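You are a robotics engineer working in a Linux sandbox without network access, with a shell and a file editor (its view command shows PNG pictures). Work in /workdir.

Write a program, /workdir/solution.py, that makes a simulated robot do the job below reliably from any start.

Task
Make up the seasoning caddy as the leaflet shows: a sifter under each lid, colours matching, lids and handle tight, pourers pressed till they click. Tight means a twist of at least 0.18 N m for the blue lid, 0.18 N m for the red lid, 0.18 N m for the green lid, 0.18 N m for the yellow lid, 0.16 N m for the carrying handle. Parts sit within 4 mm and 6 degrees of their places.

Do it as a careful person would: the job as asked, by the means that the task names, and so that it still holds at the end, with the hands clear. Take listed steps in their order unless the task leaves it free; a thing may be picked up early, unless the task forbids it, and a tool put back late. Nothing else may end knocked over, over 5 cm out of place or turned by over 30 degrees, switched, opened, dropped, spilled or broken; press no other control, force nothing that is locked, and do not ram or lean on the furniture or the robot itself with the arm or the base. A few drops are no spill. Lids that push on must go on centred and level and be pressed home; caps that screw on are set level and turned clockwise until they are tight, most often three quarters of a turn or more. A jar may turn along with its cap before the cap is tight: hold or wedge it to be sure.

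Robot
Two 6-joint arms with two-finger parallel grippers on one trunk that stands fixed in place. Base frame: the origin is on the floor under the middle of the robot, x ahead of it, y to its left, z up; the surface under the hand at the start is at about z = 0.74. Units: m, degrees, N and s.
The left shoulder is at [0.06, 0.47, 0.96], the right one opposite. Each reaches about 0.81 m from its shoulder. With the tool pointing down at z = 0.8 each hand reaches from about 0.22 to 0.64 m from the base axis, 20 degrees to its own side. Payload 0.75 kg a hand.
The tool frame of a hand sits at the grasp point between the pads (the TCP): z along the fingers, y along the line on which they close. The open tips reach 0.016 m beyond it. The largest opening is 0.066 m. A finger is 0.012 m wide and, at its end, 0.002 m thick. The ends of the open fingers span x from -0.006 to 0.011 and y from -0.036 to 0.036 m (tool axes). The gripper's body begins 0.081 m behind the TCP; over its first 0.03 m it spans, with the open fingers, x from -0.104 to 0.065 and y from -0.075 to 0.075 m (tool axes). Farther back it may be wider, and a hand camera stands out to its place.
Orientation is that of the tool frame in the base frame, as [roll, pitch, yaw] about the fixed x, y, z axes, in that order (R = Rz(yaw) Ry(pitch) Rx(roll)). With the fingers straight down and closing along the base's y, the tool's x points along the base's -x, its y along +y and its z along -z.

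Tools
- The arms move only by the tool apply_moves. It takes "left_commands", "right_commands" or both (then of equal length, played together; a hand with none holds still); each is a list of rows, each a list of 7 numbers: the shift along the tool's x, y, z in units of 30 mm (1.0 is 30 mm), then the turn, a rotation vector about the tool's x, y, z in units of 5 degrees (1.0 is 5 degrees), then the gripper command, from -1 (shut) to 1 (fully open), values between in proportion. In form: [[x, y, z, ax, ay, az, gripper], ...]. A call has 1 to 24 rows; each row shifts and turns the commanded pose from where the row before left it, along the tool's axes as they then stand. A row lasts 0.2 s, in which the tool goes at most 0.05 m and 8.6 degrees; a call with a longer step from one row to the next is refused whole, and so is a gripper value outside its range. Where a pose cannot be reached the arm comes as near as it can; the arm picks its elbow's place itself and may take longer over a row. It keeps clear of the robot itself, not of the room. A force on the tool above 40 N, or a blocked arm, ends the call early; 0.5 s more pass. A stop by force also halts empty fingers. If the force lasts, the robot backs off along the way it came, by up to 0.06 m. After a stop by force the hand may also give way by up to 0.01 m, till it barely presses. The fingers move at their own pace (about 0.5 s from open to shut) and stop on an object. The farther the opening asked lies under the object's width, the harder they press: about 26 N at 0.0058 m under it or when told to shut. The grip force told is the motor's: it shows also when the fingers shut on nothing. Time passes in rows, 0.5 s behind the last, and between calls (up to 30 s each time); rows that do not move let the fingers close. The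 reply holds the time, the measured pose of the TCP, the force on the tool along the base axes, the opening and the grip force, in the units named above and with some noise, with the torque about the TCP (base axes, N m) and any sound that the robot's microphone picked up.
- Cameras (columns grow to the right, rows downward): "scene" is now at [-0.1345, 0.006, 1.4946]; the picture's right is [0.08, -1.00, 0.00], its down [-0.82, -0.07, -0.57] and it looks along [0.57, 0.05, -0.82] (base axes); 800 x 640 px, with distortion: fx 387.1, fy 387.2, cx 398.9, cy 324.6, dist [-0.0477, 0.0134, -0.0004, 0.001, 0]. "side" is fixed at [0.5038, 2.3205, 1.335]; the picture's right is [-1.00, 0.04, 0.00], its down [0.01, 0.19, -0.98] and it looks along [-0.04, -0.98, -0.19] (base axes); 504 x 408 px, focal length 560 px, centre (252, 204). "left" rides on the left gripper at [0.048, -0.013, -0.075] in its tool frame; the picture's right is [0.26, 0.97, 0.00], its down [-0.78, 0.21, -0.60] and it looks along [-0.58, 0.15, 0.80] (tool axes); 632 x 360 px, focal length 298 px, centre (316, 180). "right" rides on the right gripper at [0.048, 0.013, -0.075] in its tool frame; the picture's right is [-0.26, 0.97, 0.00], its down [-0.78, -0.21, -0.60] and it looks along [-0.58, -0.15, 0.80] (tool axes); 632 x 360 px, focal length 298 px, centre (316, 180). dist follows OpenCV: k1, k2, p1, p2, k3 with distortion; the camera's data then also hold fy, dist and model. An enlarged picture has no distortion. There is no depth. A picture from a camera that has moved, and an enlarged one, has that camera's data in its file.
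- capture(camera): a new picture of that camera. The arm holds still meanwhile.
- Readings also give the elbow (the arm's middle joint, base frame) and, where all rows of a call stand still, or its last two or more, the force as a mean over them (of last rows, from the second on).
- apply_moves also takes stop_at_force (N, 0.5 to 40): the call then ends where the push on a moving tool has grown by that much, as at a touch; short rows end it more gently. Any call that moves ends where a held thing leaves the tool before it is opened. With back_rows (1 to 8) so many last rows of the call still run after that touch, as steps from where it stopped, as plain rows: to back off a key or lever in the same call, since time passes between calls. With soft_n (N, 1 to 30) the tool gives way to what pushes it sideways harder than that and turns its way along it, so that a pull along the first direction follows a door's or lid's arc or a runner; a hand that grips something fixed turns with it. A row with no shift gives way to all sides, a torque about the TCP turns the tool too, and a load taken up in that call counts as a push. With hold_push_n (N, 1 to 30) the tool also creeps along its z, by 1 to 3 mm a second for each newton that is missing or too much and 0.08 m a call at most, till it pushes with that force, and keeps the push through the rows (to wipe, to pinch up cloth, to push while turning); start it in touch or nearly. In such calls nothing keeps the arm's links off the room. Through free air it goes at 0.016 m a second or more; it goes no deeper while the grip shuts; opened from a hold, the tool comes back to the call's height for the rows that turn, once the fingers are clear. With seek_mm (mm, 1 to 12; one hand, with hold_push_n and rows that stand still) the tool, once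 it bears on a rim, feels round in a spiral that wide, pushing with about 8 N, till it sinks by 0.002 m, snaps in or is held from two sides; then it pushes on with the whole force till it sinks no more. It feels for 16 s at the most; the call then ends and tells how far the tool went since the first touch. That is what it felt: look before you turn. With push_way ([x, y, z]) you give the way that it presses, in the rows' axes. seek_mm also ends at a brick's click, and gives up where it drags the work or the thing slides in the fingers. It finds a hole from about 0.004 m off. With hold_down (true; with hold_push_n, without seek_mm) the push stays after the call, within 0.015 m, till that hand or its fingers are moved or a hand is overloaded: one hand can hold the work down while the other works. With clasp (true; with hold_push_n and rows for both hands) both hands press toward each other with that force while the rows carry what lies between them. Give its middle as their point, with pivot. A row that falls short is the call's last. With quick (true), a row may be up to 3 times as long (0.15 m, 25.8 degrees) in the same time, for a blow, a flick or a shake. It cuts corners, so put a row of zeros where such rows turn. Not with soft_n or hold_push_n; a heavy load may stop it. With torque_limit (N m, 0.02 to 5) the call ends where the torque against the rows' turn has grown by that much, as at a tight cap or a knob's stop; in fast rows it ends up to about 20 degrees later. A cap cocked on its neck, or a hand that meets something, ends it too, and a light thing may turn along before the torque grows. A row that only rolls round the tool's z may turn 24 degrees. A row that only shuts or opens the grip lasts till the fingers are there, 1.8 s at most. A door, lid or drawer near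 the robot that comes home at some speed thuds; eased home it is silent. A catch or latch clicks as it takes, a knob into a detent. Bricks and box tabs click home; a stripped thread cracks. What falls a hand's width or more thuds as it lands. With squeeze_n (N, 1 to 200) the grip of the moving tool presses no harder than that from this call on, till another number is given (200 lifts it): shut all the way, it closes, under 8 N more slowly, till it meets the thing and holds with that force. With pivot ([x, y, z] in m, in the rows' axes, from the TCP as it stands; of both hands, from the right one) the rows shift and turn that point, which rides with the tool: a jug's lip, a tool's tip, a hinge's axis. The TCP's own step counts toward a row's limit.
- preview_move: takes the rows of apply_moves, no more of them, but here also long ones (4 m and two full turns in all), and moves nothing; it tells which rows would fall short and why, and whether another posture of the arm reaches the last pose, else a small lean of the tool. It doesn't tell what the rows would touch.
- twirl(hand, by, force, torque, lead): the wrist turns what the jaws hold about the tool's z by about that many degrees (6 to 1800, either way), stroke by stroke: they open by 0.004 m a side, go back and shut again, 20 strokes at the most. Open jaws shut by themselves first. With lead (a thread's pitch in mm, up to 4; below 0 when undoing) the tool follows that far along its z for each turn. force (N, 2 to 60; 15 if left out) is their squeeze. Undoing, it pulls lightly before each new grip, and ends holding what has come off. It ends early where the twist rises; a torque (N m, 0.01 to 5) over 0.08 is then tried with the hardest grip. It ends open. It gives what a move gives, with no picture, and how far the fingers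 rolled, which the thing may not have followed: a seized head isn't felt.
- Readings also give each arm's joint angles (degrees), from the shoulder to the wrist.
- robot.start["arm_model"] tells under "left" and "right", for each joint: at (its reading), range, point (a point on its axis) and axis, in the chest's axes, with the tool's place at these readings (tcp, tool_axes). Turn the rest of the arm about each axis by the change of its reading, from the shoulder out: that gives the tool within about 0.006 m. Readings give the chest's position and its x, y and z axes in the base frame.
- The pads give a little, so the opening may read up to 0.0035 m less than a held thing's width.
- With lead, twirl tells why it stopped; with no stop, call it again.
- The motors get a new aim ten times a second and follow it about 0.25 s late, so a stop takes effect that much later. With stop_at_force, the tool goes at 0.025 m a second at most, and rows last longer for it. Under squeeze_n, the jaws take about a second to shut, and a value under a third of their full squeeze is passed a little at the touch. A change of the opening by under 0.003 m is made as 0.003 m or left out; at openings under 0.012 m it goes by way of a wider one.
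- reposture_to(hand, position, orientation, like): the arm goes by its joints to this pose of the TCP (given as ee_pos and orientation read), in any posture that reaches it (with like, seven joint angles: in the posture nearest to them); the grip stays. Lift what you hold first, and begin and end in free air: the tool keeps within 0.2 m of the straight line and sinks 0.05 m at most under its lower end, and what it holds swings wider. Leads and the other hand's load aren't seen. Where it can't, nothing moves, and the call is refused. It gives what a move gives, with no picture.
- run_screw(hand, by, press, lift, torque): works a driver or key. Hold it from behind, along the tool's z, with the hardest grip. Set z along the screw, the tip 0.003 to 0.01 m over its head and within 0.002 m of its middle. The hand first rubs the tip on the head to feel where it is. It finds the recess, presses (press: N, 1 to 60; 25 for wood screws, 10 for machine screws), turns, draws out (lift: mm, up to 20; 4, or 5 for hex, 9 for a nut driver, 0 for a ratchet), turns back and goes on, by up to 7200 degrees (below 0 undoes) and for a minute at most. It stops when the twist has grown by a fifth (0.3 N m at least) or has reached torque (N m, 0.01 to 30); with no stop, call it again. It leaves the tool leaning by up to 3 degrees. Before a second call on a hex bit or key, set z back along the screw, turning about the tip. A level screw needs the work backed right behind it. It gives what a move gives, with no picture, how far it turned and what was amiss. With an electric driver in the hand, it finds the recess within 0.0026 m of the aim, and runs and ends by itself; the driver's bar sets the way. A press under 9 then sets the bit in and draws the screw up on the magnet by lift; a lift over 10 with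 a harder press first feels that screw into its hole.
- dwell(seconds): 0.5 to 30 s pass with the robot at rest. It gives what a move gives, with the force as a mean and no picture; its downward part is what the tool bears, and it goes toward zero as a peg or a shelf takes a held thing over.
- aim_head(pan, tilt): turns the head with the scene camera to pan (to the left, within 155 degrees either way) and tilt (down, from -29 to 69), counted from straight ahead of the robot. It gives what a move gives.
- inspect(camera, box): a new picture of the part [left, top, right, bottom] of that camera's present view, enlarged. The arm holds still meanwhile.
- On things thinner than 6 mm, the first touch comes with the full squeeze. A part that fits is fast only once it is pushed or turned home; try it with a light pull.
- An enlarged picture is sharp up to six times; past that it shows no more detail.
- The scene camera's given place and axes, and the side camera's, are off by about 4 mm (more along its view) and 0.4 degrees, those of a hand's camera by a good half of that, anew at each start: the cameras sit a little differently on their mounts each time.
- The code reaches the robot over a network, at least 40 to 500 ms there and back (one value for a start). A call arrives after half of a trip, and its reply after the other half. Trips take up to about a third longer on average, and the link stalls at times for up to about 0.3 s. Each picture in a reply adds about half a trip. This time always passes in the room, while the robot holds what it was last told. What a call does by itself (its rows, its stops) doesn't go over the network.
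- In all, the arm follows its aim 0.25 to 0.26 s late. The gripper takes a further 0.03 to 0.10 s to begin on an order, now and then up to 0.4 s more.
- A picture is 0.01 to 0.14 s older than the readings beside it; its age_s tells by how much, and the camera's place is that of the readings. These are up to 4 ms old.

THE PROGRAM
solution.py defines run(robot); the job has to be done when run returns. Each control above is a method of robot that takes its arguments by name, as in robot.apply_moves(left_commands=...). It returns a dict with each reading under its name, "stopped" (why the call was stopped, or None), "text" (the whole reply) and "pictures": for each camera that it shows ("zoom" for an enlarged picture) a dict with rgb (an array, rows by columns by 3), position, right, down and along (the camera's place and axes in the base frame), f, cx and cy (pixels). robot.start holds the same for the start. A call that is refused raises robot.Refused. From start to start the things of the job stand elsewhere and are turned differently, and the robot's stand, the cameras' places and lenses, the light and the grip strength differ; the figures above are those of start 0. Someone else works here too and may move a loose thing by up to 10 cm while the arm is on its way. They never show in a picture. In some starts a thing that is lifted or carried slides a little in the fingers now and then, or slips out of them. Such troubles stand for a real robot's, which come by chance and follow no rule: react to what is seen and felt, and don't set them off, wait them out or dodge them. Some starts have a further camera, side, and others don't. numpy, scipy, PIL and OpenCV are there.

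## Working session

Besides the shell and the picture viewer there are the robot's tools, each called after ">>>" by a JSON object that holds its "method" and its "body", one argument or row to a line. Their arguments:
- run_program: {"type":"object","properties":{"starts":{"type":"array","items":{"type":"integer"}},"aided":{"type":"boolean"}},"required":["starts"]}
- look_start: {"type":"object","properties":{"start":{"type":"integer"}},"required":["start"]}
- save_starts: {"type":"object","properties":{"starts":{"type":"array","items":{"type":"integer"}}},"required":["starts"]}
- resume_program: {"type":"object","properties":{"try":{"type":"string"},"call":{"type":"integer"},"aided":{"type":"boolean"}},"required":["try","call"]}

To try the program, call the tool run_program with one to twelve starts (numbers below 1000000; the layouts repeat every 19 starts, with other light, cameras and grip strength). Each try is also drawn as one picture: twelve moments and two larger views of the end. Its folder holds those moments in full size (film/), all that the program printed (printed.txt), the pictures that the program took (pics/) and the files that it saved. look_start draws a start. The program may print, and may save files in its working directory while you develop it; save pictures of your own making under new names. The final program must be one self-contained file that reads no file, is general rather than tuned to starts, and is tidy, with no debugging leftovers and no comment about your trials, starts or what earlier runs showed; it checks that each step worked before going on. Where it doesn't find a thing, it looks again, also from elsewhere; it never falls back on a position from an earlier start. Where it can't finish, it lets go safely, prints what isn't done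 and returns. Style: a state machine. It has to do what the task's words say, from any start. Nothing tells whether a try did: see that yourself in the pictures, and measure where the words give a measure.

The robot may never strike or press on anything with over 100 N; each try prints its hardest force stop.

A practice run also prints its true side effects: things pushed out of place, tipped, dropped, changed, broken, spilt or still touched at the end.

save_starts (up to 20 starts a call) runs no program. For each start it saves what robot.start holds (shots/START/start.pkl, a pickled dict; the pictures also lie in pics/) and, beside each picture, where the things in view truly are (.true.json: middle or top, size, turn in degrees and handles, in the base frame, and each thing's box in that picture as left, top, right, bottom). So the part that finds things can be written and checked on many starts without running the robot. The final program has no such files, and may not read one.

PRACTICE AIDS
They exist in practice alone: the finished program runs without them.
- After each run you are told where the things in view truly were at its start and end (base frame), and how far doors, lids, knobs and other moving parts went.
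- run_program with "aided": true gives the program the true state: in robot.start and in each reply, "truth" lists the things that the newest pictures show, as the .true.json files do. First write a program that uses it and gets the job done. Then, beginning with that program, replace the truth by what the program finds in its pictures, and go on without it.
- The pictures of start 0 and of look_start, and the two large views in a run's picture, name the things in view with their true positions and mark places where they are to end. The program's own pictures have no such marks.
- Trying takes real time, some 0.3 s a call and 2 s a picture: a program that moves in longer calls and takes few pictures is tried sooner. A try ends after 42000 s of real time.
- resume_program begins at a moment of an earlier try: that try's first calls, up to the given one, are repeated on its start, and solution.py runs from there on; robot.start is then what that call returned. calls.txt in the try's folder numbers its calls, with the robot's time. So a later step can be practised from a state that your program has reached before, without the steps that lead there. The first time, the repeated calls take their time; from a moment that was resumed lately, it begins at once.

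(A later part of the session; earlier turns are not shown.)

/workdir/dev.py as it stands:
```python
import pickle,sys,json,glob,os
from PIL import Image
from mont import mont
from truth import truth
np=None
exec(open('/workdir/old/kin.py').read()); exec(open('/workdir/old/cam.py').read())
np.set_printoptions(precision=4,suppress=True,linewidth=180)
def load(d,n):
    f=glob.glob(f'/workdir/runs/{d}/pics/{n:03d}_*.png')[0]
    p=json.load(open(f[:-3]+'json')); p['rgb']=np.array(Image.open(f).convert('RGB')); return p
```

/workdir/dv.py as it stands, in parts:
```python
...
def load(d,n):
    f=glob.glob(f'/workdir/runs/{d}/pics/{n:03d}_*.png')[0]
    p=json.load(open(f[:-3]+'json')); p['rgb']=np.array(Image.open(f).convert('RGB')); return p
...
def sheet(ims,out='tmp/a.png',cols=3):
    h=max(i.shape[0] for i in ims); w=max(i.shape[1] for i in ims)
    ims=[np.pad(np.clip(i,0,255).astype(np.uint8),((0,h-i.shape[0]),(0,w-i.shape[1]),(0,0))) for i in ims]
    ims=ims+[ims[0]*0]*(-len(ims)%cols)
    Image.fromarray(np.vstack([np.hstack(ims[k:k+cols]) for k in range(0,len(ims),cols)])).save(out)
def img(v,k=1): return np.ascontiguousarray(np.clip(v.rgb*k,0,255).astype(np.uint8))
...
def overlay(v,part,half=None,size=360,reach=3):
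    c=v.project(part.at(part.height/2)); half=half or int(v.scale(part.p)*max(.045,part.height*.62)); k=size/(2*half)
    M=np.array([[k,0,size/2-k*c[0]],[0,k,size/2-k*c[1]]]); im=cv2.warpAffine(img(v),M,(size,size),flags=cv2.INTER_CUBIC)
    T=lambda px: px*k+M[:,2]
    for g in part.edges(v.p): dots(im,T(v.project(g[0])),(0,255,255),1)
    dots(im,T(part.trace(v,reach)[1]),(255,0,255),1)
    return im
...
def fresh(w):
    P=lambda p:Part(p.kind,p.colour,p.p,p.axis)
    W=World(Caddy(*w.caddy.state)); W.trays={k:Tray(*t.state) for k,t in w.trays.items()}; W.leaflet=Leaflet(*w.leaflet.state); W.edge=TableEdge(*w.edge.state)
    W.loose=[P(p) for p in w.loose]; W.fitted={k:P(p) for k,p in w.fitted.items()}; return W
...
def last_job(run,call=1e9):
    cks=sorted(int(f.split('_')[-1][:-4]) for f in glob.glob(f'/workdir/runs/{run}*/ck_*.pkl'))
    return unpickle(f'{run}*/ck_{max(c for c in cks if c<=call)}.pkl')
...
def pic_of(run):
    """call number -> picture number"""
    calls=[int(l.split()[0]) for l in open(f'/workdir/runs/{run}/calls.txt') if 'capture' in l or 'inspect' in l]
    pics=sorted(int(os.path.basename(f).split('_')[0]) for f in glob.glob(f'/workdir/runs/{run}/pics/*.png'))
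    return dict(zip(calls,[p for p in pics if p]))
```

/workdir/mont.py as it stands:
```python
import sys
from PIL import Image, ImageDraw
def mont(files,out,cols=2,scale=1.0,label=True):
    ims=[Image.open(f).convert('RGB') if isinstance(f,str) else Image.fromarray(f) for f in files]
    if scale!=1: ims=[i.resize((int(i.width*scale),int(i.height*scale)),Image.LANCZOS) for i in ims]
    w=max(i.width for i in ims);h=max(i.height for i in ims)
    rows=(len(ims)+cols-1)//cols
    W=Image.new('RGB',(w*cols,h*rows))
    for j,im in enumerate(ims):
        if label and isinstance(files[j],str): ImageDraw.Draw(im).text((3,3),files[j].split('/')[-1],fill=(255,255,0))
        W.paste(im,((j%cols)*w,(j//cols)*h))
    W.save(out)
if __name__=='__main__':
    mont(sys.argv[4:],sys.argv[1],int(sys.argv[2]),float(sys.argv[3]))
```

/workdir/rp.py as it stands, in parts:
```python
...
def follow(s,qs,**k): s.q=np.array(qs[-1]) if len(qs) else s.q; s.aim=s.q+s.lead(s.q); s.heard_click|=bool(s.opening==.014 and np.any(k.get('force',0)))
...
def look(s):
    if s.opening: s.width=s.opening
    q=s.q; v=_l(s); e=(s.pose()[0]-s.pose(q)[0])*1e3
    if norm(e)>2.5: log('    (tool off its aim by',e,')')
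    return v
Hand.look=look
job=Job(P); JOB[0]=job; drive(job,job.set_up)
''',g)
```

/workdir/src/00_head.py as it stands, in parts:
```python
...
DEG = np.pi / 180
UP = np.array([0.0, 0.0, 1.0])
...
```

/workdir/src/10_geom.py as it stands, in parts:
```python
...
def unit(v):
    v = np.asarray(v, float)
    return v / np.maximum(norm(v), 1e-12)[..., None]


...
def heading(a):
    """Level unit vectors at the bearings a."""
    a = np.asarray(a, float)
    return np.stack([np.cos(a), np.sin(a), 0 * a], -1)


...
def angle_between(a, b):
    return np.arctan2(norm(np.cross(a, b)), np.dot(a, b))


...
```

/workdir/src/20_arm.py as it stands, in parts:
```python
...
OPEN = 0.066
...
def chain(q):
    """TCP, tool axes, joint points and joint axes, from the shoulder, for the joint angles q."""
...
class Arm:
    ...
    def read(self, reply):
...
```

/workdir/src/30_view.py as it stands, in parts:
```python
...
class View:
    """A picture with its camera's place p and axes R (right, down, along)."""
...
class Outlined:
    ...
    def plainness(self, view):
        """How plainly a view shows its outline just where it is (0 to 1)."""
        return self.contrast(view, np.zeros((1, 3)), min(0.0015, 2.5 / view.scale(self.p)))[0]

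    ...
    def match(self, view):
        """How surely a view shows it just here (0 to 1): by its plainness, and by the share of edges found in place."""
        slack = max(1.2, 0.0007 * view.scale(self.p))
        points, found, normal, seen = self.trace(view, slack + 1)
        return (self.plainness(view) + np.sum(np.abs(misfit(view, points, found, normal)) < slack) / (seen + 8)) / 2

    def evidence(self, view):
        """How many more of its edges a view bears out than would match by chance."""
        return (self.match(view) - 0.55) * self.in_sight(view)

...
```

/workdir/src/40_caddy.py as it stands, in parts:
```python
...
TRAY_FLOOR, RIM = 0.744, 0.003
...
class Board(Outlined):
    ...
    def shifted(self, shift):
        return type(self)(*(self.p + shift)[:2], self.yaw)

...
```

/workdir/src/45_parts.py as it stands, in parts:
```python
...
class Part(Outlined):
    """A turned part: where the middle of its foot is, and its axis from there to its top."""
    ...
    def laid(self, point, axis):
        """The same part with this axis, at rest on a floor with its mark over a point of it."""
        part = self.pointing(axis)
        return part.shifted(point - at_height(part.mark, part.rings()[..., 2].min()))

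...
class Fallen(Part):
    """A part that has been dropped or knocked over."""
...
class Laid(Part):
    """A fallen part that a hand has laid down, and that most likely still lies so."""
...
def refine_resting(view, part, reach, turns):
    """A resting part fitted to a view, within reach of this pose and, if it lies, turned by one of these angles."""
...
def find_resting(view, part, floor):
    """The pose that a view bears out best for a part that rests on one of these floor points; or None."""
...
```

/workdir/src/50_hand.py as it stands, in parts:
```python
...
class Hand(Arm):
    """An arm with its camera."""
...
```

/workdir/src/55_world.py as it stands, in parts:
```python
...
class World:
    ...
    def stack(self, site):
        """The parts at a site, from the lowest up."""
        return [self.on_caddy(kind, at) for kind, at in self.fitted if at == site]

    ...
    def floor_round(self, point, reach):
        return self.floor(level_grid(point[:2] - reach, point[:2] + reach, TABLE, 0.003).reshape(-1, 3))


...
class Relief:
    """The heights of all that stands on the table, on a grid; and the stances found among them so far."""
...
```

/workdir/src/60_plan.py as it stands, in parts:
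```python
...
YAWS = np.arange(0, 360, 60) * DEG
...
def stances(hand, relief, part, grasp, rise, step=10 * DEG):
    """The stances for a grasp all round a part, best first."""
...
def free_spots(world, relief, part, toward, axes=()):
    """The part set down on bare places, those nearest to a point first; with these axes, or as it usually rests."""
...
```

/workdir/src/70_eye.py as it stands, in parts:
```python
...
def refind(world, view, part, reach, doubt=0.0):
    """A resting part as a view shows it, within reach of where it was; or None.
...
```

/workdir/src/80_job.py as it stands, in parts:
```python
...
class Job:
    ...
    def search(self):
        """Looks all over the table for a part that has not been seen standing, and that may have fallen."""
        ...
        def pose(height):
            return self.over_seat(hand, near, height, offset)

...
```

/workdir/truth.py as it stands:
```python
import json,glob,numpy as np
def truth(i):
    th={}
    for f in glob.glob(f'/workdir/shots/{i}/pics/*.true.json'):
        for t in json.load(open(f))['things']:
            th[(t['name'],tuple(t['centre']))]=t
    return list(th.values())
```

```bash
cd /workdir && awk -F'[][ ]' '$2>=400 && $2<=446' runs/069_start97/dev.log | grep -v " move " | cut -c1-170; grep -E "seated|stack moved" runs/069_start97/dev.log | grep -B2 -E "seated.*(red|sifter)" | cut -c1-120; grep -E "seated" runs/069_start109/dev.log | cut -c1-120; ls -d runs/*/dev.log | wc -l; ls -d runs/*/dev.log | cut -d/ -f2 | cut -d_ -f1 | uniq -c | tr '\n' ' '
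```

```text
[402 674s]   caddy scene True [-0.49 -0.04 -0.19] [396.45  70.21 347.03]
[402 674s] checkpoint fetch red lid 218MB
[405 681s]   refind red lid [-0.22  0.75 -0.41] turn 0 plain 0.77 
[405 681s] checkpoint place red lid 218MB
[413 692s]     (tool off its aim by [-0.58  0.79  2.39] )
[413 692s]   load red lid shift [-0.02  0.06  0.62] axis [-0.67  0.14  0.12] clar 0.74 w 44.6 ang 10  True
[413 692s]       stack moved [-0. -0.]
[415 694s]     (tool off its aim by [ 0.07 -1.4  -3.25] )
[415 694s]   load red lid shift [0.01 0.02 0.03] axis [ 0.03  0.01 -0.01] clar 0.68 w 44.6 ang 10  True
[415 694s]       stack moved [1.6 0.6]
[422 700s]     (tool off its aim by [2.11 2.32 6.05] )
[422 700s]   load red lid shift [ 2.51 -0.13 -1.06] axis [-10.86   0.82   3.19] clar 0.67 w 44.6 ang 10  False
[425 703s]     (tool off its aim by [-0.84 -1.8  -3.68] )
[425 703s]   load red lid shift [-0.05 -0.01  0.09] axis [-0.14 -0.19  0.05] clar 0.76 w 44.6 ang 10  True
[425 703s]       stack moved [0. 0.]
[427 704s]   load red lid shift [-0.    0.    0.04] axis [-0.01 -0.01  0.  ] clar 0.76 w 44.6 ang 10  True
[427 704s]       stack moved [1.6 2. ]
[433 710s]     (tool off its aim by [ 0.61  1.8  13.42] )
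[433 710s]   load red lid shift [ 2.17 -0.16 -1.6 ] axis [-10.59   0.51   5.69] clar 0.76 w 44.6 ang 10  False
[436 713s]     (tool off its aim by [-2.95 -3.55 -1.38] )
[436 713s]   load red lid shift [-0.   -0.01 -0.18] axis [-0.01  0.3   0.02] clar 0.76 w 44.6 ang 10  True
[436 713s]       stack moved [0. 0.]
[438 714s]     (tool off its aim by [-4.72 -5.22 -1.36] )
[438 714s]   load red lid shift [0.03 0.02 0.02] axis [-0.08 -0.05  0.05] clar 0.75 w 44.6 ang 10  True
[438 714s]       stack moved [0. 0.]
[444 720s]     (tool off its aim by [ 0.51 -0.3  13.92] )
[444 720s]   load red lid shift [ 1.18 -0.05 -1.44] axis [-6.48  0.3   5.17] clar 0.77 w 44.6 ang 10  False
[93 174s]   seated blue jar l20 [-0.5  -0.96 -0.3 ] [-0.13  0.36] plain 0.84 
[119 215s]   seated red jar l20 [-1.16  1.13 -0.33] [-0.57  0.17] plain 0.88 
--
[190 324s]       stack moved [-0. -0.]
[192 325s]       stack moved [0. 0.]
[202 334s]   seated sifter r0 [-0.07 -0.51 -0.22] [0.35 0.29] plain 0.94 
[216 360s]       stack moved [0.9 0. ]
[218 361s]       stack moved [-0.1  0. ]
[228 369s]   seated sifter r10 [ 0.39  0.28 -0.76] [0.1  0.26] plain 0.99 
[244 397s]       stack moved [0. 0.]
[246 398s]       stack moved [-0.6  1.7]
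[257 408s]   seated sifter r10 [ 0.3  -1.69 -0.48] [0.13 0.21] plain 1.00 
[273 438s]       stack moved [0. 0.]
[275 439s]       stack moved [-0.1 -0.2]
[285 448s]   seated sifter r20 [-0.1   0.16 -0.68] [ 0.09 -0.  ] plain 0.98 
--
[447 725s]       stack moved [ 0. -0.]
[449 726s]       stack moved [-0.  0.]
[459 736s]   seated red lid r10 [-3.03 -2.05  0.68] [-0.69  0.42] plain 0.79 
[465 754s]   seated red lid l0 [-1.72 -3.13  1.22] [-0.16  0.73] plain 0.78 
[108 203s]   seated blue jar l20 [ 0.27  0.29 -0.85] [-0.37  0.22] plain 0.89 
[133 241s]   seated red jar l20 [ 0.9   0.21 -0.47] [-0.49  0.05] plain 0.90 
[157 278s]   seated green jar l20 [-0.19  0.98 -1.96] [-0.05 -0.24] plain 0.80 
[185 320s]   seated yellow jar l20 [-0.45  1.29  0.35] [-0.4   0.15] plain 0.89 
[214 362s]   seated sifter r10 [ 0.48  0.22 -0.27] [0.08 0.58] plain 0.96 
[243 405s]   seated sifter r20 [-1.01 -0.82 -0.42] [-0.09  0.51] plain 1.00 
100
      2 028       1 029       1 030       1 031       1 032       1 033       1 034       1 035       1 036       1 037       1 038       1 039       1 040       1 041       1 042       1 043       4 044       4 045       4 046       8 047       6 048       4 050       4 051       6 052       1 053       1 054       1 055       6 056       6 057       7 058       6 062       6 064       6 065       1 066       2 069 
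```

```bash
cd /workdir && cat > t115.py <<'E'
import glob,re,collections
tot=collections.Counter(); bad=collections.Counter()
for f in sorted(glob.glob('runs/0[56]*/dev.log')):
    run=f.split('/')[1]
    if run[:3]<'050': continue
    cur=None; L=[]
    for l in open(f):
        if 'checkpoint' in l or 'seated' in l:
            if cur:
                kind=cur[0].split()[0] if 'sifter' in cur[0] else cur[0].split()[-1]; tot[kind]+=1
                if len(L)>=6:
                    bad[kind]+=1; print(run,cur[1],cur[0],'loads',len(L),'ang',re.search(r'ang (-?\d+)',L[0])[1],'pivots',[re.search(r'axis \[ *(\S+)',x)[1] for x in L if 'False' in x],l[l.find('seated'):][:70].strip() if 'seated' in l else 'FAILED')
            cur=None; L=[]
            m=re.search(r'\[(\d+).*checkpoint place (.*?)( \d+MB)?$',l.strip())
            if m: cur=(m[2],m[1])
        elif ' load ' in l: L.append(l)
print({k:(bad[k],tot[k]) for k in tot})
E
python3 t115.py
```

```text
051_start11 421 sifter on the red jar loads 18 ang 10 pivots [] FAILED
051_start11 512 sifter on the red jar loads 18 ang 20 pivots [] FAILED
051_start11 601 sifter on the red jar loads 18 ang 30 pivots [] FAILED
051_start11 689 sifter on the red jar loads 18 ang 40 pivots [] FAILED
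051_start11 800 sifter on the green jar loads 18 ang -20 pivots [] FAILED
051_start6 611 sifter on the yellow jar loads 12 ang 20 pivots [] FAILED
051_start6 678 sifter on the yellow jar loads 20 ang 30 pivots ['0.04'] FAILED
051_start6 813 sifter on the yellow jar loads 18 ang -35 pivots [] FAILED
051_start6 900 sifter on the yellow jar loads 18 ang -35 pivots [] FAILED
052_start84 455 red lid loads 7 ang 0 pivots ['14.32'] seated red lid l0 [ 1.21 -0.04  2.15] [ 0.37 -0.17] plain 0.79 TRUE-es
056_start40 77 blue jar loads 8 ang 20 pivots [] seated blue jar l20 [-1.18 -0.72 -0.56] [-0.03  0.23] plain 0.83 TRUE-
056_start40 136 red jar loads 8 ang 20 pivots [] seated red jar l20 [-0.81  1.56  0.65] [0.09 0.35] plain 0.77 TRUE-est
056_start40 192 green jar loads 8 ang 20 pivots [] seated green jar l20 [ 0.76 -0.88 -1.3 ] [-0.2  -0.03] plain 0.82 TRUE
056_start40 247 yellow jar loads 8 ang 20 pivots [] seated yellow jar l20 [-0.69  0.01 -0.07] [-0.05  0.16] plain 0.84 TRU
056_start40 306 sifter on the blue jar loads 11 ang 10 pivots [] seated sifter r10 [ 0.08 -0.22 -1.13] [0.31 0.65] plain 0.92 TRUE-est
056_start40 374 sifter on the red jar loads 11 ang 10 pivots [] seated sifter r10 [ 0.23  0.92 -0.3 ] [0.1  0.42] plain 0.98 TRUE-est
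056_start40 449 sifter on the green jar loads 11 ang 20 pivots [] seated sifter r20 [ 0.8   1.06 -1.02] [0.17 0.34] plain 0.99 TRUE-est
056_start40 519 sifter on the yellow jar loads 11 ang 30 pivots [] seated sifter r30 [ 0.84  0.84 -0.29] [0.09 0.19] plain 0.98 TRUE-est
056_start40 596 blue lid loads 16 ang 10 pivots [] seated blue lid r10 [-0.77 -1.71  0.73] [0.49 0.11] plain 0.70 TRUE-es
056_start40 708 red lid loads 16 ang 10 pivots [] seated red lid r10 [-1.73 -1.    1.  ] [0.33 0.5 ] plain 0.77 TRUE-est
056_start40 826 green lid loads 16 ang 20 pivots [] seated green lid r20 [-0.78  0.51  0.9 ] [-0.08  0.36] plain 0.77 TRUE
056_start40 931 yellow lid loads 16 ang 30 pivots [] seated yellow lid r30 [0.07 0.41 0.78] [-1.21  0.23] plain 0.81 TRUE-e
056_start49 79 blue jar loads 8 ang 20 pivots [] seated blue jar l20 [ 0.09 -0.42  0.26] [-0.38  0.36] plain 0.88 TRUE-
056_start49 139 red jar loads 8 ang 20 pivots [] seated red jar l20 [ 0.79 -0.26  0.26] [-0.58  0.07] plain 0.86 TRUE-e
056_start49 194 green jar loads 8 ang 20 pivots [] seated green jar l20 [ 1.14 -0.4   0.36] [-0.43 -0.05] plain 0.83 TRUE
056_start49 251 yellow jar loads 8 ang 20 pivots [] seated yellow jar l20 [0.44 0.04 0.14] [-0.1  -0.01] plain 0.88 TRUE-e
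056_start49 312 sifter on the blue jar loads 14 ang 0 pivots [] seated sifter r0 [-0.05 -0.86 -0.51] [0.3  0.43] plain 0.90 TRUE-est [
056_start49 442 sifter on the red jar loads 11 ang 10 pivots [] seated sifter r10 [-0.62  0.79 -1.16] [-0.23  0.97] plain 0.96 TRUE-es
056_start49 520 sifter on the green jar loads 11 ang 20 pivots [] seated sifter r20 [-0.31  0.6  -1.02] [-0.07  0.46] plain 1.00 TRUE-es
056_start49 594 sifter on the yellow jar loads 11 ang 30 pivots [] seated sifter r30 [ 0.25  0.38 -0.54] [-0.19  0.19] plain 0.96 TRUE-es
056_start49 677 blue lid loads 16 ang 0 pivots ['-10.1'] seated blue lid r0 [-1.48 -0.44  0.01] [-0.38  0.25] plain 0.75 TRUE-e
056_start49 796 red lid loads 16 ang 10 pivots [] seated red lid r10 [-0.15  0.43  0.67] [-0.01  0.69] plain 0.78 TRUE-e
056_start49 916 green lid loads 16 ang 20 pivots [] seated green lid r20 [1.25 1.42 0.74] [-0.12  0.72] plain 0.76 TRUE-es
056_start49 1031 yellow lid loads 16 ang 30 pivots [] seated yellow lid r30 [-0.98  0.04  0.6 ] [-1.2  -0.04] plain 0.81 TRU
056_start53 80 blue jar loads 8 ang 20 pivots [] seated blue jar l20 [ 0.06 -0.32  0.34] [-0.27  0.38] plain 0.85 TRUE-
056_start53 137 red jar loads 8 ang 20 pivots [] seated red jar l20 [ 0.93 -0.82 -0.36] [-0.31 -0.15] plain 0.87 TRUE-e
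056_start53 202 green jar loads 8 ang 20 pivots [] seated green jar l20 [0.97 0.49 0.19] [-0.36 -0.13] plain 0.85 TRUE-es
056_start53 259 yellow jar loads 8 ang 20 pivots [] seated yellow jar l20 [-0.06 -0.61  0.12] [-0.25 -0.06] plain 0.89 TRU
056_start53 316 sifter on the blue jar loads 11 ang 10 pivots [] seated sifter r10 [0.37 0.47 0.11] [0.12 0.58] plain 0.94 TRUE-est [-2
056_start53 387 sifter on the red jar loads 11 ang 20 pivots [] seated sifter r20 [0.04 0.69 0.03] [0.14 0.55] plain 0.99 TRUE-est [-1
056_start53 461 sifter on the green jar loads 11 ang 30 pivots [] seated sifter r30 [-0.86  0.19 -0.03] [-0.28  0.62] plain 0.99 TRUE-es
056_start53 536 sifter on the yellow jar loads 11 ang -35 pivots [] seated sifter r-35 [-0.15 -0.62 -0.1 ] [-0.05 -0.11] plain 1.00 TRUE-e
056_start53 615 blue lid loads 22 ang 10 pivots ['-6.81'] seated blue lid r10 [0.47 0.72 1.18] [0.57 0.25] plain 0.76 TRUE-est [
056_start53 741 red lid loads 16 ang 20 pivots [] seated red lid r20 [ 0.19 -0.2   1.22] [0.03 0.59] plain 0.81 TRUE-est
056_start53 856 green lid loads 16 ang 30 pivots [] seated green lid r30 [0.01 1.66 0.98] [-0.22  0.77] plain 0.76 TRUE-es
056_start53 978 yellow lid loads 22 ang 40 pivots [] seated yellow lid r40 [ 0.71 -1.79  0.47] [ 0.08 -0.47] plain 0.70 TRU
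056_start63 96 blue jar loads 8 ang 20 pivots [] seated blue jar l20 [ 0.72 -0.81  0.31] [-0.27  0.22] plain 0.89 TRUE-
056_start63 151 red jar loads 9 ang 20 pivots ['0.17'] seated red jar l20 [0.39 0.3  0.42] [-0.25  0.15] plain 0.82 TRUE-est
056_start63 208 green jar loads 8 ang 20 pivots [] seated green jar l20 [ 0.19  0.09 -0.37] [-0.22 -0.13] plain 0.77 TRUE
056_start63 265 yellow jar loads 8 ang 20 pivots [] seated yellow jar l20 [ 0.26 -1.41  0.29] [-0.17  0.15] plain 0.87 TRU
056_start63 324 sifter on the blue jar loads 11 ang 10 pivots [] seated sifter r10 [-0.08 -0.13 -0.15] [0.55 0.37] plain 0.94 TRUE-est
056_start63 398 sifter on the red jar loads 11 ang 10 pivots [] seated sifter r10 [-0.53 -0.14 -0.44] [0.39 0.09] plain 1.00 TRUE-est
056_start63 469 sifter on the green jar loads 11 ang 20 pivots [] seated sifter r20 [ 0.26  0.04 -0.43] [ 0.4  -0.01] plain 1.00 TRUE-es
056_start63 542 sifter on the yellow jar loads 11 ang 30 pivots [] seated sifter r30 [ 0.    1.19 -0.81] [ 0.01 -0.19] plain 0.97 TRUE-es
056_start63 620 blue lid loads 28 ang 10 pivots [] seated blue lid r10 [-0.31  1.74  0.4 ] [-0.2   0.03] plain 0.81 TRUE-
056_start63 772 red lid loads 31 ang 10 pivots ['-4.17', '-3.94'] FAILED
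056_start65 80 blue jar loads 11 ang 20 pivots [] seated blue jar l20 [-0.57 -1.05  0.56] [-0.37  0.57] plain 0.87 TRUE-
056_start65 148 red jar loads 8 ang 20 pivots [] seated red jar l20 [-0.54  0.65 -0.47] [0.14 0.1 ] plain 0.70 TRUE-est
056_start65 209 green jar loads 8 ang 20 pivots [] seated green jar l20 [ 0.76  0.26 -0.97] [-0.35 -0.02] plain 0.81 TRUE
056_start65 267 yellow jar loads 8 ang 20 pivots [] seated yellow jar l20 [-0.28 -0.92 -0.01] [-0.23 -0.09] plain 0.89 TRU
056_start65 330 sifter on the blue jar loads 11 ang 0 pivots [] seated sifter r0 [-0.13  0.02 -0.14] [0.37 0.7 ] plain 0.91 TRUE-est [
056_start65 397 sifter on the red jar loads 11 ang 0 pivots [] seated sifter r0 [ 0.36  0.09 -0.34] [0.09 0.58] plain 1.00 TRUE-est [
056_start65 472 sifter on the green jar loads 11 ang 10 pivots ['-6.02'] seated sifter r10 [-1.8  -1.03 -0.77] [-0.21  0.26] plain 1.00 TRUE-es
056_start65 548 sifter on the yellow jar loads 11 ang 20 pivots [] seated sifter r20 [-0.56 -0.35 -0.79] [-0.27  0.31] plain 0.99 TRUE-es
056_start65 623 blue lid loads 16 ang 0 pivots [] seated blue lid r0 [-1.13 -0.05  0.76] [-0.24  0.05] plain 0.75 TRUE-e
056_start65 751 red lid loads 16 ang 0 pivots [] seated red lid r0 [-0.63  0.51  1.01] [-0.89  0.22] plain 0.79 TRUE-es
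056_start65 871 green lid loads 9 ang 10 pivots [] FAILED
056_start84 79 blue jar loads 8 ang 20 pivots [] seated blue jar l20 [ 0.58 -0.44  0.17] [-0.27  0.49] plain 0.86 TRUE-
056_start84 137 red jar loads 8 ang 20 pivots [] seated red jar l20 [ 0.88 -0.83  0.3 ] [0.29 0.26] plain 0.70 TRUE-est
056_start84 191 green jar loads 8 ang 20 pivots [] seated green jar l20 [ 0.9  -0.66  0.1 ] [-0.39 -0.05] plain 0.80 TRUE
056_start84 250 yellow jar loads 8 ang 20 pivots [] seated yellow jar l20 [ 0.66 -1.21  0.6 ] [-0.29 -0.12] plain 0.85 TRU
056_start84 305 sifter on the blue jar loads 11 ang 0 pivots [] seated sifter r0 [ 0.48  0.09 -0.09] [0.57 0.46] plain 0.93 TRUE-est [
056_start84 384 sifter on the red jar loads 11 ang 0 pivots [] seated sifter r0 [ 0.42  0.59 -0.08] [0.47 0.31] plain 1.00 TRUE-est [
056_start84 454 sifter on the green jar loads 11 ang 10 pivots [] seated sifter r10 [-0.29 -0.52 -0.31] [0.1  0.26] plain 1.00 TRUE-est
056_start84 524 sifter on the yellow jar loads 16 ang 20 pivots ['-0.24'] seated sifter r20 [-1.49  0.28 -0.32] [-0.11  0.15] plain 0.98 TRUE-es
056_start84 612 blue lid loads 25 ang 0 pivots ['-5.41', '-7.38'] seated blue lid r0 [-1.38  0.26  0.81] [0.51 0.21] plain 0.82 TRUE-est
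056_start84 758 red lid loads 28 ang 0 pivots ['-6.85'] seated red lid r0 [1.33 3.84 1.28] [0.78 0.27] plain 0.79 TRUE-est [ 0
056_start84 932 red lid loads 31 ang 0 pivots [] FAILED
057_start14 819 yellow jar loads 18 ang 20 pivots [] FAILED
057_start18 736 blue lid loads 12 ang 0 pivots ['11.96', '9.01'] seated blue lid r0 None
057_start4 493 sifter on the blue jar loads 6 ang 0 pivots [] seated sifter r0 [-0.35 -0.42  0.08] [-0.18 -0.05] plain 0.95 TRUE-est
057_start4 1232 yellow lid loads 9 ang 30 pivots [] seated yellow lid r30 [0.85 1.67 0.99] [-0.84 -0.06] plain 0.82 TRUE-e
057_start7 619 sifter on the green jar loads 6 ang 40 pivots ['7.48'] seated sifter r40 [ 0.13  0.29 -0.39] [-0.26  0.48] plain 1.00
058_start59 931 black pourer loads 6 ang 45 pivots [] seated black pourer l45 [ 1.98  1.02 -2.18] [ 0.19 -0.12] plain 0.92
058_start60 429 red lid loads 6 ang 10 pivots ['-11.33'] seated red lid r10 [-1.14 -0.26  0.77] [-0.12  0.52] plain 0.74
058_start62 420 red lid loads 6 ang 10 pivots ['-19.79'] seated red lid r10 [-1.05  0.29  0.96] [ 0.27 -0.41] plain 0.78
058_start69 1016 handle loads 6 ang -70 pivots [] seated handle r-70 [-0.18 -0.61  0.77] [0.01 0.01] plain 0.70
062_start16 755 red lid loads 7 ang 20 pivots ['33.12', '7.07'] seated red lid r20 [0.78 0.88 1.02] [0.07 0.12] plain 0.80
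062_start2 773 blue lid loads 6 ang 10 pivots ['0.32'] seated blue lid r10 None
062_start2 1297 yellow lid loads 6 ang 20 pivots ['-14.66'] seated yellow lid r20 [0.02 0.76 0.08] [-1.1   0.42] plain 0.77 TRUE-e
065_start11 983 blue lid loads 6 ang 0 pivots [] seated blue lid r0 [-0.3   0.58  0.67] [-1.62  0.08] plain 0.73 TRUE-e
065_start11 1145 red lid loads 6 ang 10 pivots ['-18.44'] seated red lid r10 [-0.09 -0.47 -0.21] [-1.17  0.5 ] plain 0.77 TRUE-e
065_start3 1177 blue lid loads 6 ang 10 pivots ['-7.74'] seated blue lid r10 [-1.73 -0.79  0.25] [0.65 0.2 ] plain 0.75 TRUE-es
065_start3 1428 red lid loads 6 ang 10 pivots ['-18.48'] seated red lid l10 [ 0.07 -1.69  1.22] [-0.81  0.3 ] plain 0.78 TRUE-e
065_start5 158 yellow jar loads 6 ang 20 pivots [] seated yellow jar l20 [-0.17 -0.58  0.44] [-0.11 -0.02] plain 0.85 TRU
065_start5 1321 blue lid loads 6 ang 0 pivots ['-4.2'] seated blue lid r0 [-0.23 -0.09  0.77] [ 0.02 -0.03] plain 0.75
069_start109 250 sifter on the green jar loads 8 ang 30 pivots ['-7.61', '-7.05'] FAILED
069_start97 405 red lid loads 12 ang 10 pivots ['-10.86', '-10.59', '-6.48'] seated red lid r10 [-3.03 -2.05  0.68] [-0.69  0.42] plain 0.79
{'jar': (26, 235), 'sifter': (36, 241), 'lid': (34, 224), 'cruet': (0, 74), 'pourer': (1, 59), 'handle': (1, 36), 'holder': (0, 31)}
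```

>>> {"method": "save_starts", "body": {
  "starts": [83,85,86,87,88,89,90,91,92,94,95,96,98,99,100,115]
}}

```text
shots/83: start.pkl, pics/000_scene.true.json, pics/000_right.true.json, pics/000_left.true.json, pics/000_side.true.json
shots/85: start.pkl, pics/000_scene.true.json, pics/000_right.true.json, pics/000_left.true.json, pics/000_side.true.json
shots/86: start.pkl, pics/000_scene.true.json, pics/000_right.true.json, pics/000_left.true.json, pics/000_side.true.json
shots/87: start.pkl, pics/000_scene.true.json, pics/000_right.true.json, pics/000_left.true.json, pics/000_side.true.json
shots/88: start.pkl, pics/000_scene.true.json, pics/000_right.true.json, pics/000_left.true.json, pics/000_side.true.json
shots/89: start.pkl, pics/000_scene.true.json, pics/000_right.true.json, pics/000_left.true.json, pics/000_side.true.json
shots/90: start.pkl, pics/000_scene.true.json, pics/000_right.true.json, pics/000_left.true.json, pics/000_side.true.json
shots/91: start.pkl, pics/000_scene.true.json, pics/000_right.true.json, pics/000_left.true.json, pics/000_side.true.json
shots/92: start.pkl, pics/000_scene.true.json, pics/000_right.true.json, pics/000_left.true.json, pics/000_side.true.json
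shots/94: start.pkl, pics/000_scene.true.json, pics/000_right.true.json, pics/000_left.true.json, pics/000_side.true.json
shots/95: start.pkl, pics/000_scene.true.json, pics/000_right.true.json, pics/000_left.true.json, pics/000_side.true.json
shots/96: start.pkl, pics/000_scene.true.json, pics/000_right.true.json, pics/000_left.true.json, pics/000_side.true.json
shots/98: start.pkl, pics/000_scene.true.json, pics/000_right.true.json, pics/000_left.true.json, pics/000_side.true.json
shots/99: start.pkl, pics/000_scene.true.json, pics/000_right.true.json, pics/000_left.true.json, pics/000_side.true.json
shots/100: start.pkl, pics/000_scene.true.json, pics/000_right.true.json, pics/000_left.true.json, pics/000_side.true.json
shots/115: start.pkl, pics/000_scene.true.json, pics/000_right.true.json, pics/000_left.true.json, pics/000_side.true.json
```

```bash
cd /workdir && sed -i "s/^job=Job(P); JOB\[0\]=job/VERBOSE=False; job=Job(P); JOB[0]=job/" rp.py && (ls -d runs/06[789]_start* | cut -d/ -f2 | grep -v -E "start(97|109)$" | xargs -P2 -I{} sh -c 'OMP_NUM_THREADS=1 python3 rp.py {} > tmp/rp_{}.txt 2>&1') > /dev/null 2>&1 &
cd /workdir; ls runs/069_start97/v_04[1-6]* runs/069_start109/v_02[5-8]*; cat tmp/m.py
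```

```text
runs/069_start109/v_0250_refind.jpg
runs/069_start109/v_0257_load.jpg
runs/069_start109/v_0259_load.jpg
runs/069_start109/v_0264_load.jpg
runs/069_start109/v_0267_load.jpg
runs/069_start109/v_0269_load.jpg
runs/069_start109/v_0275_load.jpg
runs/069_start109/v_0278_load.jpg
runs/069_start109/v_0281_load.jpg
runs/069_start97/v_0413_load.jpg
runs/069_start97/v_0415_load.jpg
runs/069_start97/v_0422_load.jpg
runs/069_start97/v_0425_load.jpg
runs/069_start97/v_0427_load.jpg
runs/069_start97/v_0433_load.jpg
runs/069_start97/v_0436_load.jpg
runs/069_start97/v_0438_load.jpg
runs/069_start97/v_0444_load.jpg
runs/069_start97/v_0447_load.jpg
runs/069_start97/v_0449_load.jpg
runs/069_start97/v_0455_load.jpg
runs/069_start97/v_0459_seated.jpg
runs/069_start97/v_0465_seated.jpg
import sys
from PIL import Image, ImageDraw
out=sys.argv[1]; fs=sys.argv[2:]
W,H=632,400; c=3; r=-(-len(fs)//c); S=Image.new('RGB',(W*c,H*r))
for k,f in enumerate(fs):
    run,name=f.split(':'); i=Image.open(f'runs/{run}/pics/{name}.png').convert('RGB'); i.thumbnail((W,H)); ImageDraw.Draw(i).text((4,4),f,fill=(255,255,0)); S.paste(i,(W*(k%c),H*(k//c)))
S.save(out)
```

```bash
cd /workdir && python3 - <<'E'
from dv import *
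fs=['runs/069_start97/v_%04d_load.jpg'%n for n in (413,415,422,427,433,438)]+['runs/069_start109/v_%04d_load.jpg'%n for n in (257,259,264)]
sheet([np.array(Image.open(f)) for f in fs],'tmp/a.png')
E
```

```text
(no output)
```

View /workdir/tmp/a.png

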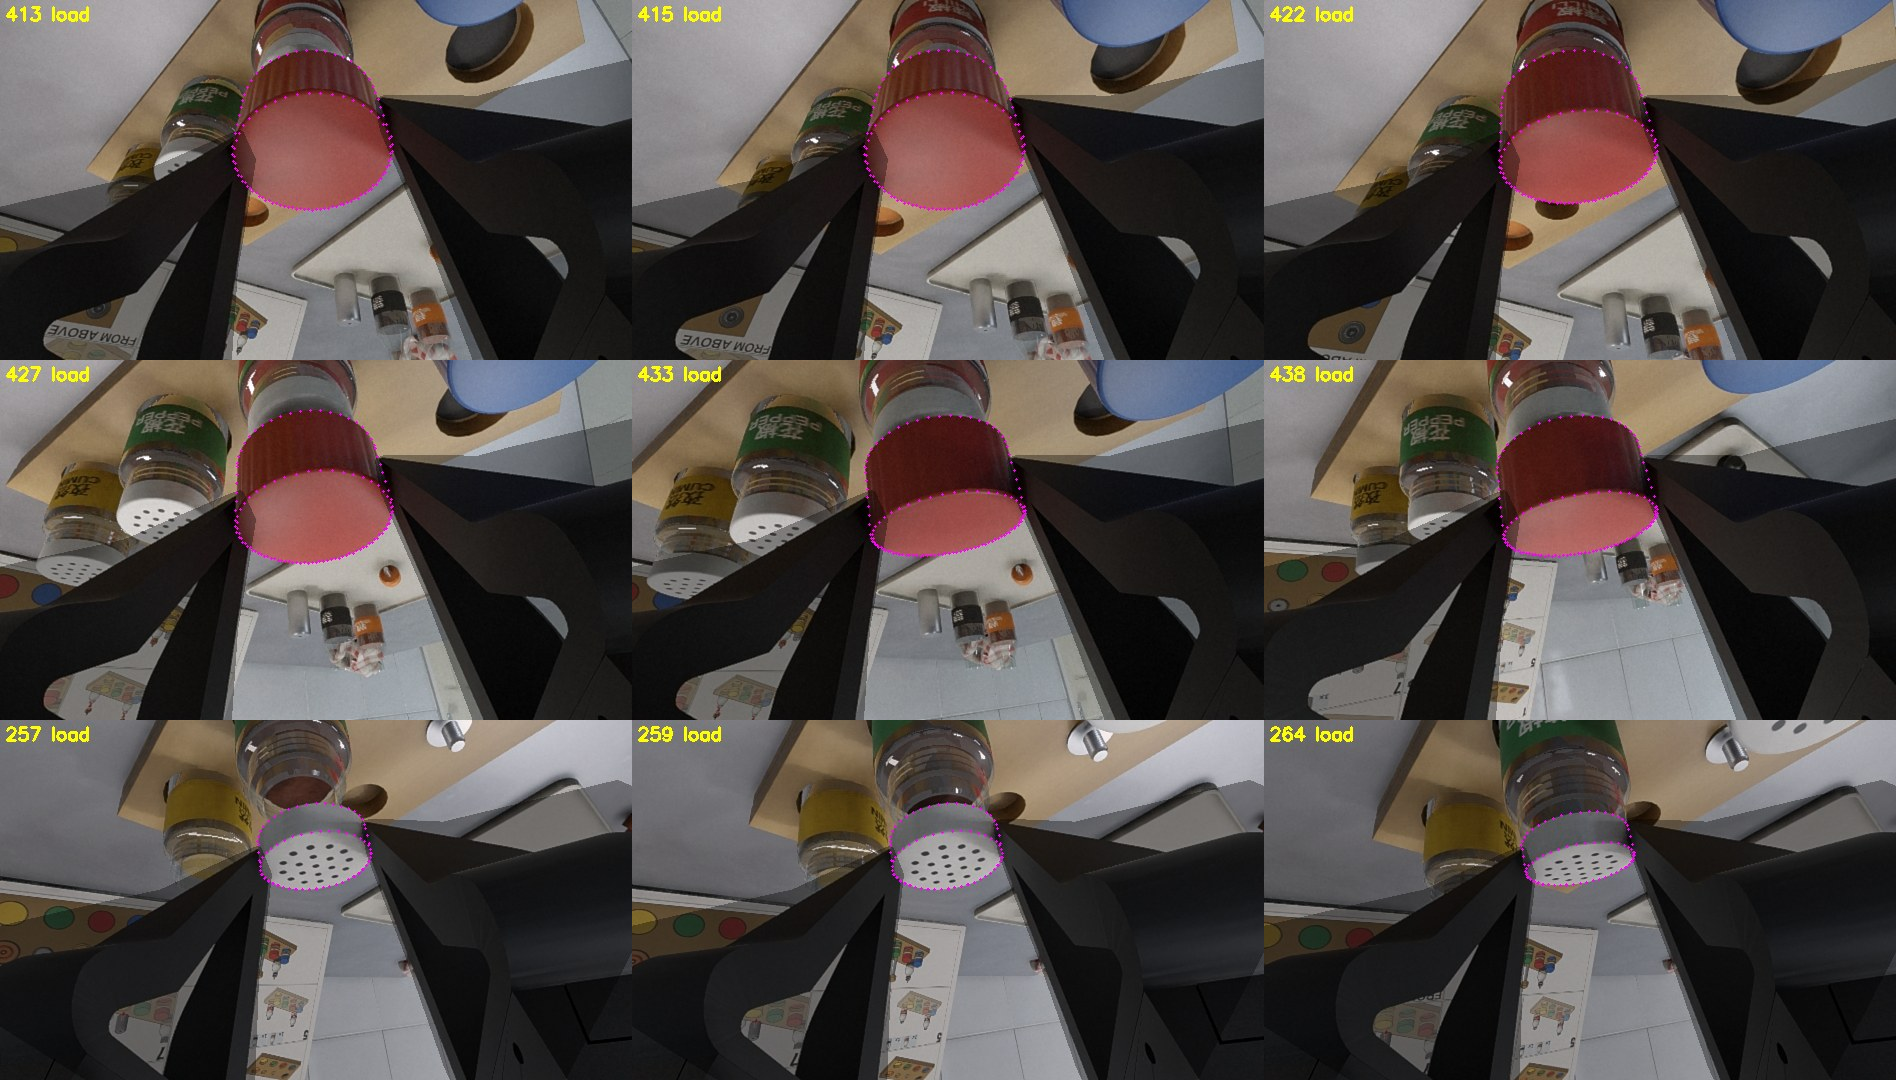

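```bash
cd /workdir && cat > t116.py <<'E'
import glob,re,collections,numpy as np
R=collections.defaultdict(list)
for f in sorted(glob.glob('runs/0[56]*/dev.log')):
    run=f.split('/')[1]
    if run[:3]<'057': continue
    ls=open(f).read().split('\n'); n=0; last=None
    for l in ls:
        if 'checkpoint' in l: n=0; last=None
        m=re.search(r'REL (\w+) (\w) (\S+) (\S+)',l)
        if m: n+=1; last=(m[1],float(m[3]),float(m[4]),l)
        elif ' load ' in l and last and n==2:
            piv=float(re.search(r'axis \[ *(\S+)',l)[1]); R[last[0]].append((last[1],last[2],piv)); n=0
            if abs(piv)>3: print(run,last[3][:70],piv)
for k,v in R.items():
    v=np.array(v); print(k,len(v),'mean',v[:,:2].mean(0).round(2),'sd',v[:,:2].std(0).round(2))
    if k in('lid','sifter'): print('   ok x',np.sort(v[abs(v[:,2])<3,0]))
E
python3 t116.py
```

```text
057_start12 [804 1995s]       stack moved [0.4 0.6] REL lid r 0.4 0.5 -3.35
062_start2 [1301 2796s]       stack moved [0. 0.] REL lid r 1.3 -0.4 -14.66
065_start11 [1149 2812s]       stack moved [0.1 0.3] REL lid r 0.3 0.4 -18.44
065_start15 [463 1038s]       stack moved [-0.1 -0.2] REL sifter l 0.6 0.0 -5.32
065_start17 [687 1748s]       stack moved [ 0.1 -0. ] REL sifter r 0.4 -0.2 -4.92
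065_start3 [1193 3481s]       stack moved [0.5 0.5] REL lid r 0.5 0.3 -7.74
065_start3 [1432 4186s]       stack moved [ 0.6 -0.1] REL lid l 0.1 0.3 -18.48
jar 75 mean [-0.03  0.13] sd [0.9  0.65]
sifter 38 mean [0.01 0.11] sd [0.61 0.48]
   ok x [-1.7 -1.1 -1.  -0.8 -0.7 -0.6 -0.6 -0.5 -0.4 -0.4 -0.4 -0.2 -0.2 -0.2
 -0.2 -0.1 -0.   0.1  0.1  0.1  0.1  0.2  0.2  0.2  0.3  0.3  0.5  0.5
  0.5  0.5  0.7  0.7  0.8  0.8  1.   1. ]
lid 47 mean [-0.25  0.17] sd [1.86 0.55]
   ok x [-8.6 -7.6 -2.5 -1.9 -1.4 -1.4 -1.  -0.7 -0.7 -0.6 -0.5 -0.4 -0.3 -0.3
 -0.3 -0.2 -0.2 -0.1 -0.1 -0.1 -0.   0.1  0.2  0.2  0.2  0.3  0.4  0.4
  0.4  0.5  0.5  0.5  0.6  0.7  0.7  0.8  0.9  0.9  1.2  1.3  1.6  2.1]
holder 5 mean [-0.26 -0.1 ] sd [0.32 0.38]
cruet 12 mean [ 0.15 -0.15] sd [0.63 0.75]
pourer 3 mean [-0.7  -0.27] sd [0.28 0.41]
handle 1 mean [ 0.9 -0.2] sd [0. 0.]
```

```bash
cd /workdir && cat > t117.py <<'E'
from dv import *
import re
rows=[]
for f in sorted(glob.glob('runs/0[56]*/follow.pkl')):
    run=f.split('/')[1]
    if run[:3]<'057': continue
    fh=open(f,'rb'); F=[]
    while True:
        try: F.append(pickle.load(fh))
        except EOFError: break
    loads={int(l[1:].split()[0]):float(re.search(r'axis \[ *(\S+)',l)[1]) for l in open(f'runs/{run}/dev.log') if ' load ' in l}
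    rel={int(l[1:].split()[0]):float(l.split()[-2]) for l in open(f'runs/{run}/dev.log') if ' REL ' in l}
    for k,x in enumerate(F):
        if x['held'] in('lid','sifter') and not x['free'] and F[k-1]['free'] and len(x['qs'])>2:
            p,R=chain(x['qs'][-1])[:2]; ex=unit(np.cross(R[:,1],UP)); ex*=np.sign(ex@R[:,0]); B=np.stack([ex,np.cross(UP,ex),UP],1)
            foot=lambda q:(chain(q)[0]+chain(q)[1][:,2]*.015-p-R[:,2]*.015)@B*1e3
            pushed=np.any(F[k+1]['force']); n=min([n for n in loads if n>x['n']],default=None)
            if n is None: continue
            r=[rel[m] for m in rel if x['n']-8<m<x['n']]
            rows.append((run,x['n'],x['held'],foot(x['q0']),foot(x['q']),foot(F[k+1]['q']) if pushed else None,loads[n],r[-1] if r else np.nan,np.sign(ex@np.cross(R[:,1],UP))))
np.set_printoptions(precision=1)
for kind in('lid','sifter'):
    ok=[r for r in rows if r[2]==kind and abs(r[6])<3]
    print(kind,'ok',len(ok),'start',np.mean([r[3] for r in ok],0),np.std([r[3] for r in ok],0),'end',np.mean([r[4] for r in ok],0),np.std([r[4] for r in ok],0),'pushed',sum(r[5] is not None for r in ok),ok[0][8])
    for r in rows:
        if r[2]==kind and (abs(r[6])>=3 or r[5] is not None): print('  ',*r[:2],*r[3:8])
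E
python3 t117.py
```

```text
lid ok 92 start [ 0.1  0.1 19.6] [0.6 0.4 1.5] end [-0.7  0.1  3.9] [1.2 1.1 3. ] pushed 8 -1.0
   057_start12 806 [ 0.1  0.2 21.4] [-2.8  0.2 13.1] [-0.8  0.6  3. ] -3.35 0.4
   057_start18 745 [-0.1 -0.1 18.6] [-1.5  8.4 13. ] [-2.7  9.9 11.3] 2.94 nan
   057_start18 755 [-0.2  0.6 20.6] [-9.2  4.5 12.4] [-14.4  10.8   6. ] 11.96 nan
   057_start18 767 [ 0.2  0.2 18. ] [ 2.3 -1.9  7. ] None 9.01 nan
   057_start18 777 [-0.1  0.5 20. ] [ 4.1 -3.1 12.8] [-0.8  2.2 -4.7] 0.39 nan
   058_start59 297 [ 0.1  0.4 19.7] [-2.7 -0.2  3.9] None -6.7 nan
   058_start59 744 [-0.6  0.4 20.5] [-4.8 -1.2 13.6] [-0.9 -1.   1.7] 0.24 nan
   058_start60 312 [-0.8  0.2 21.4] [-3.4  0.2 11.4] [-0.2  0.7  1.6] 1.09 nan
   058_start60 438 [ 0.5 -0.6 18.6] [-3.5  0.1 12.2] [-2.3  0.4  3.4] -11.33 nan
   058_start62 427 [ 0.2 -0.2 20.7] [-4.2 -0.2  8.7] [-3.7 -0.   4.8] -19.79 nan
   058_start67 403 [-0.2  0.1 20.3] [-2.4 -0.6  3.7] None -6.01 nan
   062_start16 765 [ 0.   0.4 21.3] [ 5.3 -0.1 12.4] [5.  1.9 3.9] 7.07 nan
   062_start2 781 [-0.1  0.1 19.1] [-2.8  0.4  8.8] [-2.3 -0.3  6.3] 0.32 -8.6
   062_start2 793 [-0.2 -0.4 20.9] [-3.8  0.7 11.1] [-2.3  1.2  7.5] 0.42 -7.6
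   062_start2 1307 [ 1.1 -0.3 17.4] [-3.1  1.  14. ] [-4.1  1.9 11.5] -14.66 1.3
   065_start11 991 [-0.1 -0.2 18.2] [-0.7 -2.2 15.9] [-0.9 -2.8 14.6] 0.51 1.2
   065_start11 1151 [ 0.   0.4 20.1] [-3.5 -0.2  9.1] [-2.4 -0.2  5.1] -18.44 0.3
   065_start3 1185 [-0.   0.6 21.1] [-2.9  2.3 15.5] [-3.4  2.5 14. ] -2.63 -0.1
   065_start3 1196 [ 0.1 -0.4 18.8] [-2.8  0.3  4.5] None -7.74 0.5
   065_start3 1435 [-0.7 -0.3 19.5] [-5.2  0.5 12.7] [-2.8 -0.   5.4] -18.48 0.1
   065_start5 1327 [ 0.1 -0.  19.8] [-3.9  1.1 12.5] [-4.4  1.  11.9] -4.2 nan
sifter ok 70 start [ 0.   0.1 12. ] [0.5 0.4 1. ] end [-0.3  0.1  2.2] [0.7 0.4 1.5] pushed 10 -1.0
   057_start7 567 [-0.   0.3 12.9] [-1.1 -0.2  5.1] [0.1 0.7 1.6] -0.04 nan
   057_start7 629 [ 0.9 -1.2  9.4] [-1.3 -0.1  6.3] [0.2 0.3 2.2] 7.48 nan
   057_start7 639 [-0.2  0.6 12.3] [-1.6 -0.3  5.9] [-0.4 -0.1  1.5] -0.51 nan
   058_start62 237 [-0.8 -0.  13.3] [-1.   0.1  4.9] [-0.6 -0.1  0.9] -0.3 nan
   058_start67 211 [-0.2  0.2 13. ] [-1.   0.4  4.4] [-0.4  0.5  1.1] 0.2 nan
   058_start68 273 [-0.2  0.6 11.3] [-1.4  1.   6.1] [-0.8  0.5  1.5] -0.18 nan
   058_start69 258 [ 1.  -0.3  9. ] [-1.7 -0.6  5.5] [-1.2 -0.2  1.5] -0.33 nan
   062_start6 634 [-0.4  0.2 12. ] [-1.8 -0.4  6.6] [-0.6  0.5  1.6] -0.34 nan
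   065_start15 467 [ 0.4 -0.4 10.6] [-1.8  0.1  4.4] [-1.6  0.2  3.4] -5.32 0.6
   065_start17 689 [-0.9  0.2 12.8] [-1.8  0.6  3.8] None -4.92 0.4
   065_start3 383 [ 0.3 -0.3 12.4] [-1.3  0.7  6.2] [-0.1  0.5  1.4] -0.9 -0.2
   065_start5 310 [-0.  -0.3 12.1] [-1.6  0.2  5.7] [-0.5  0.2  0.2] -0.55 0.5
   065_start8 281 [ 1.2 -0.2 11.8] [-1.1 -0.1  5.3] [-0.2  0.1  1.3] 0.05 0.7
```

```bash
cd /workdir && cat >> dv.py <<'E'
def look_at(run,pic,ck=None,width=OPEN):
    """(world, hand, view) for a hand picture, from a checkpoint of the run"""
    call={v:k for k,v in pic_of(run).items()}[pic]; job=last_job(run,ck or call); p=load(run,pic)
    name=glob.glob(f'/workdir/runs/{run}/pics/{pic:03d}_*.png')[0].split('_')[-1][:-4]
    if name=='zoom': return fresh(job.world),None,View(p,job.eye.pose,job.eye.gain)
    H=[h for h in hands_of(job) if h.name==name][0]; H.width=width; H.robot=types.SimpleNamespace(capture=lambda camera:dict(pictures={camera:p}))
    return fresh(job.world),H,H.look()
def hands_of(job):
    out=[]
    for h in job.hands:
        H=Hand.__new__(Hand); H.__dict__.update(h.__dict__); H.held=h.held and Part(h.held.kind,h.held.colour,h.held.p,h.held.axis); out.append(H)
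    return out
E
cat > t118.py <<'E'
from dv import *
run='069_start109'
job=last_job(run); w=fresh(job.world); h=hands_of(job)[1]; print(h.held.p*1e3,h.held.axis,angle_between(h.held.axis,-UP)/DEG)
rel=Relief(w); spots=list(itertools.islice(free_spots(w,rel,h.held,(h.pose()[0]+job.source.p)/2),40))
for up in (0,.001,.002,.003): print(up,sum(bool(stances(h,rel,s.shifted(up*UP),h.grasp,.035)) for s in spots))
w,h,v=look_at(run,519); w.loose=[p for p in w.loose if p.kind!='sifter']
f=find_resting(v,Fallen('sifter','white'),w.floor_round(np.array([.492,-.283,.76]),.018)); print(f.middle,f.axis,f.match(v),f.plainness(v),f.evidence(v)); ims=[img(v),overlay(v,f)]
for yaw in YAWS:
    l=Laid('sifter','white').laid(np.array([.492,-.283,TRAY_FLOOR]),heading(yaw)); r=refine_resting(v,l,.009,np.arange(-3,4)*10*DEG); print(yaw/DEG,r.middle,r.axis,r.match(v),r.plainness(v),r.evidence(v),refind(w,v,l,.009,1.0)); ims.append(overlay(v,r))
sheet(ims[1:],cols=4)
E
python3 t118.py
```

```text
[ 5.06 -0.37 18.26] [-0.78  0.01 -0.62] 51.70819230558713
0 0
0.001 0
0.002 27
0.003 29
[ 0.49 -0.28  0.76] [-0.38  0.68  0.63] 0.6286136308163975 0.6796410547362434 8.490272128170929
0.0 [ 0.5  -0.28  0.76] [0.92 0.38 0.03] 0.4995638443885669 0.5753988752178117 -2.5722439361830913 sifter
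59.99999999999999 [ 0.49 -0.29  0.76] [ 0.5   0.86 -0.03] 0.45510970827132935 0.5959337022569444 -2.5620378766741085 sifter
119.99999999999999 [ 0.49 -0.28  0.76] [-0.53  0.85 -0.01] 0.6023073629437145 0.6159622436179254 6.956879271514016 sifter
180.0 [ 0.5  -0.28  0.76] [-0.98 -0.18 -0.04] 0.49030549742526575 0.5738313338335823 -3.0444196313114493 sifter
239.99999999999997 [ 0.49 -0.29  0.76] [-0.54 -0.84  0.06] 0.5557207828266908 0.5690686842974495 0.2917599241612283 sifter
300.0 [ 0.49 -0.28  0.76] [ 0.59 -0.81  0.  ] 0.548980713956353 0.5720993589471888 -0.11008289271388616 sifter
```

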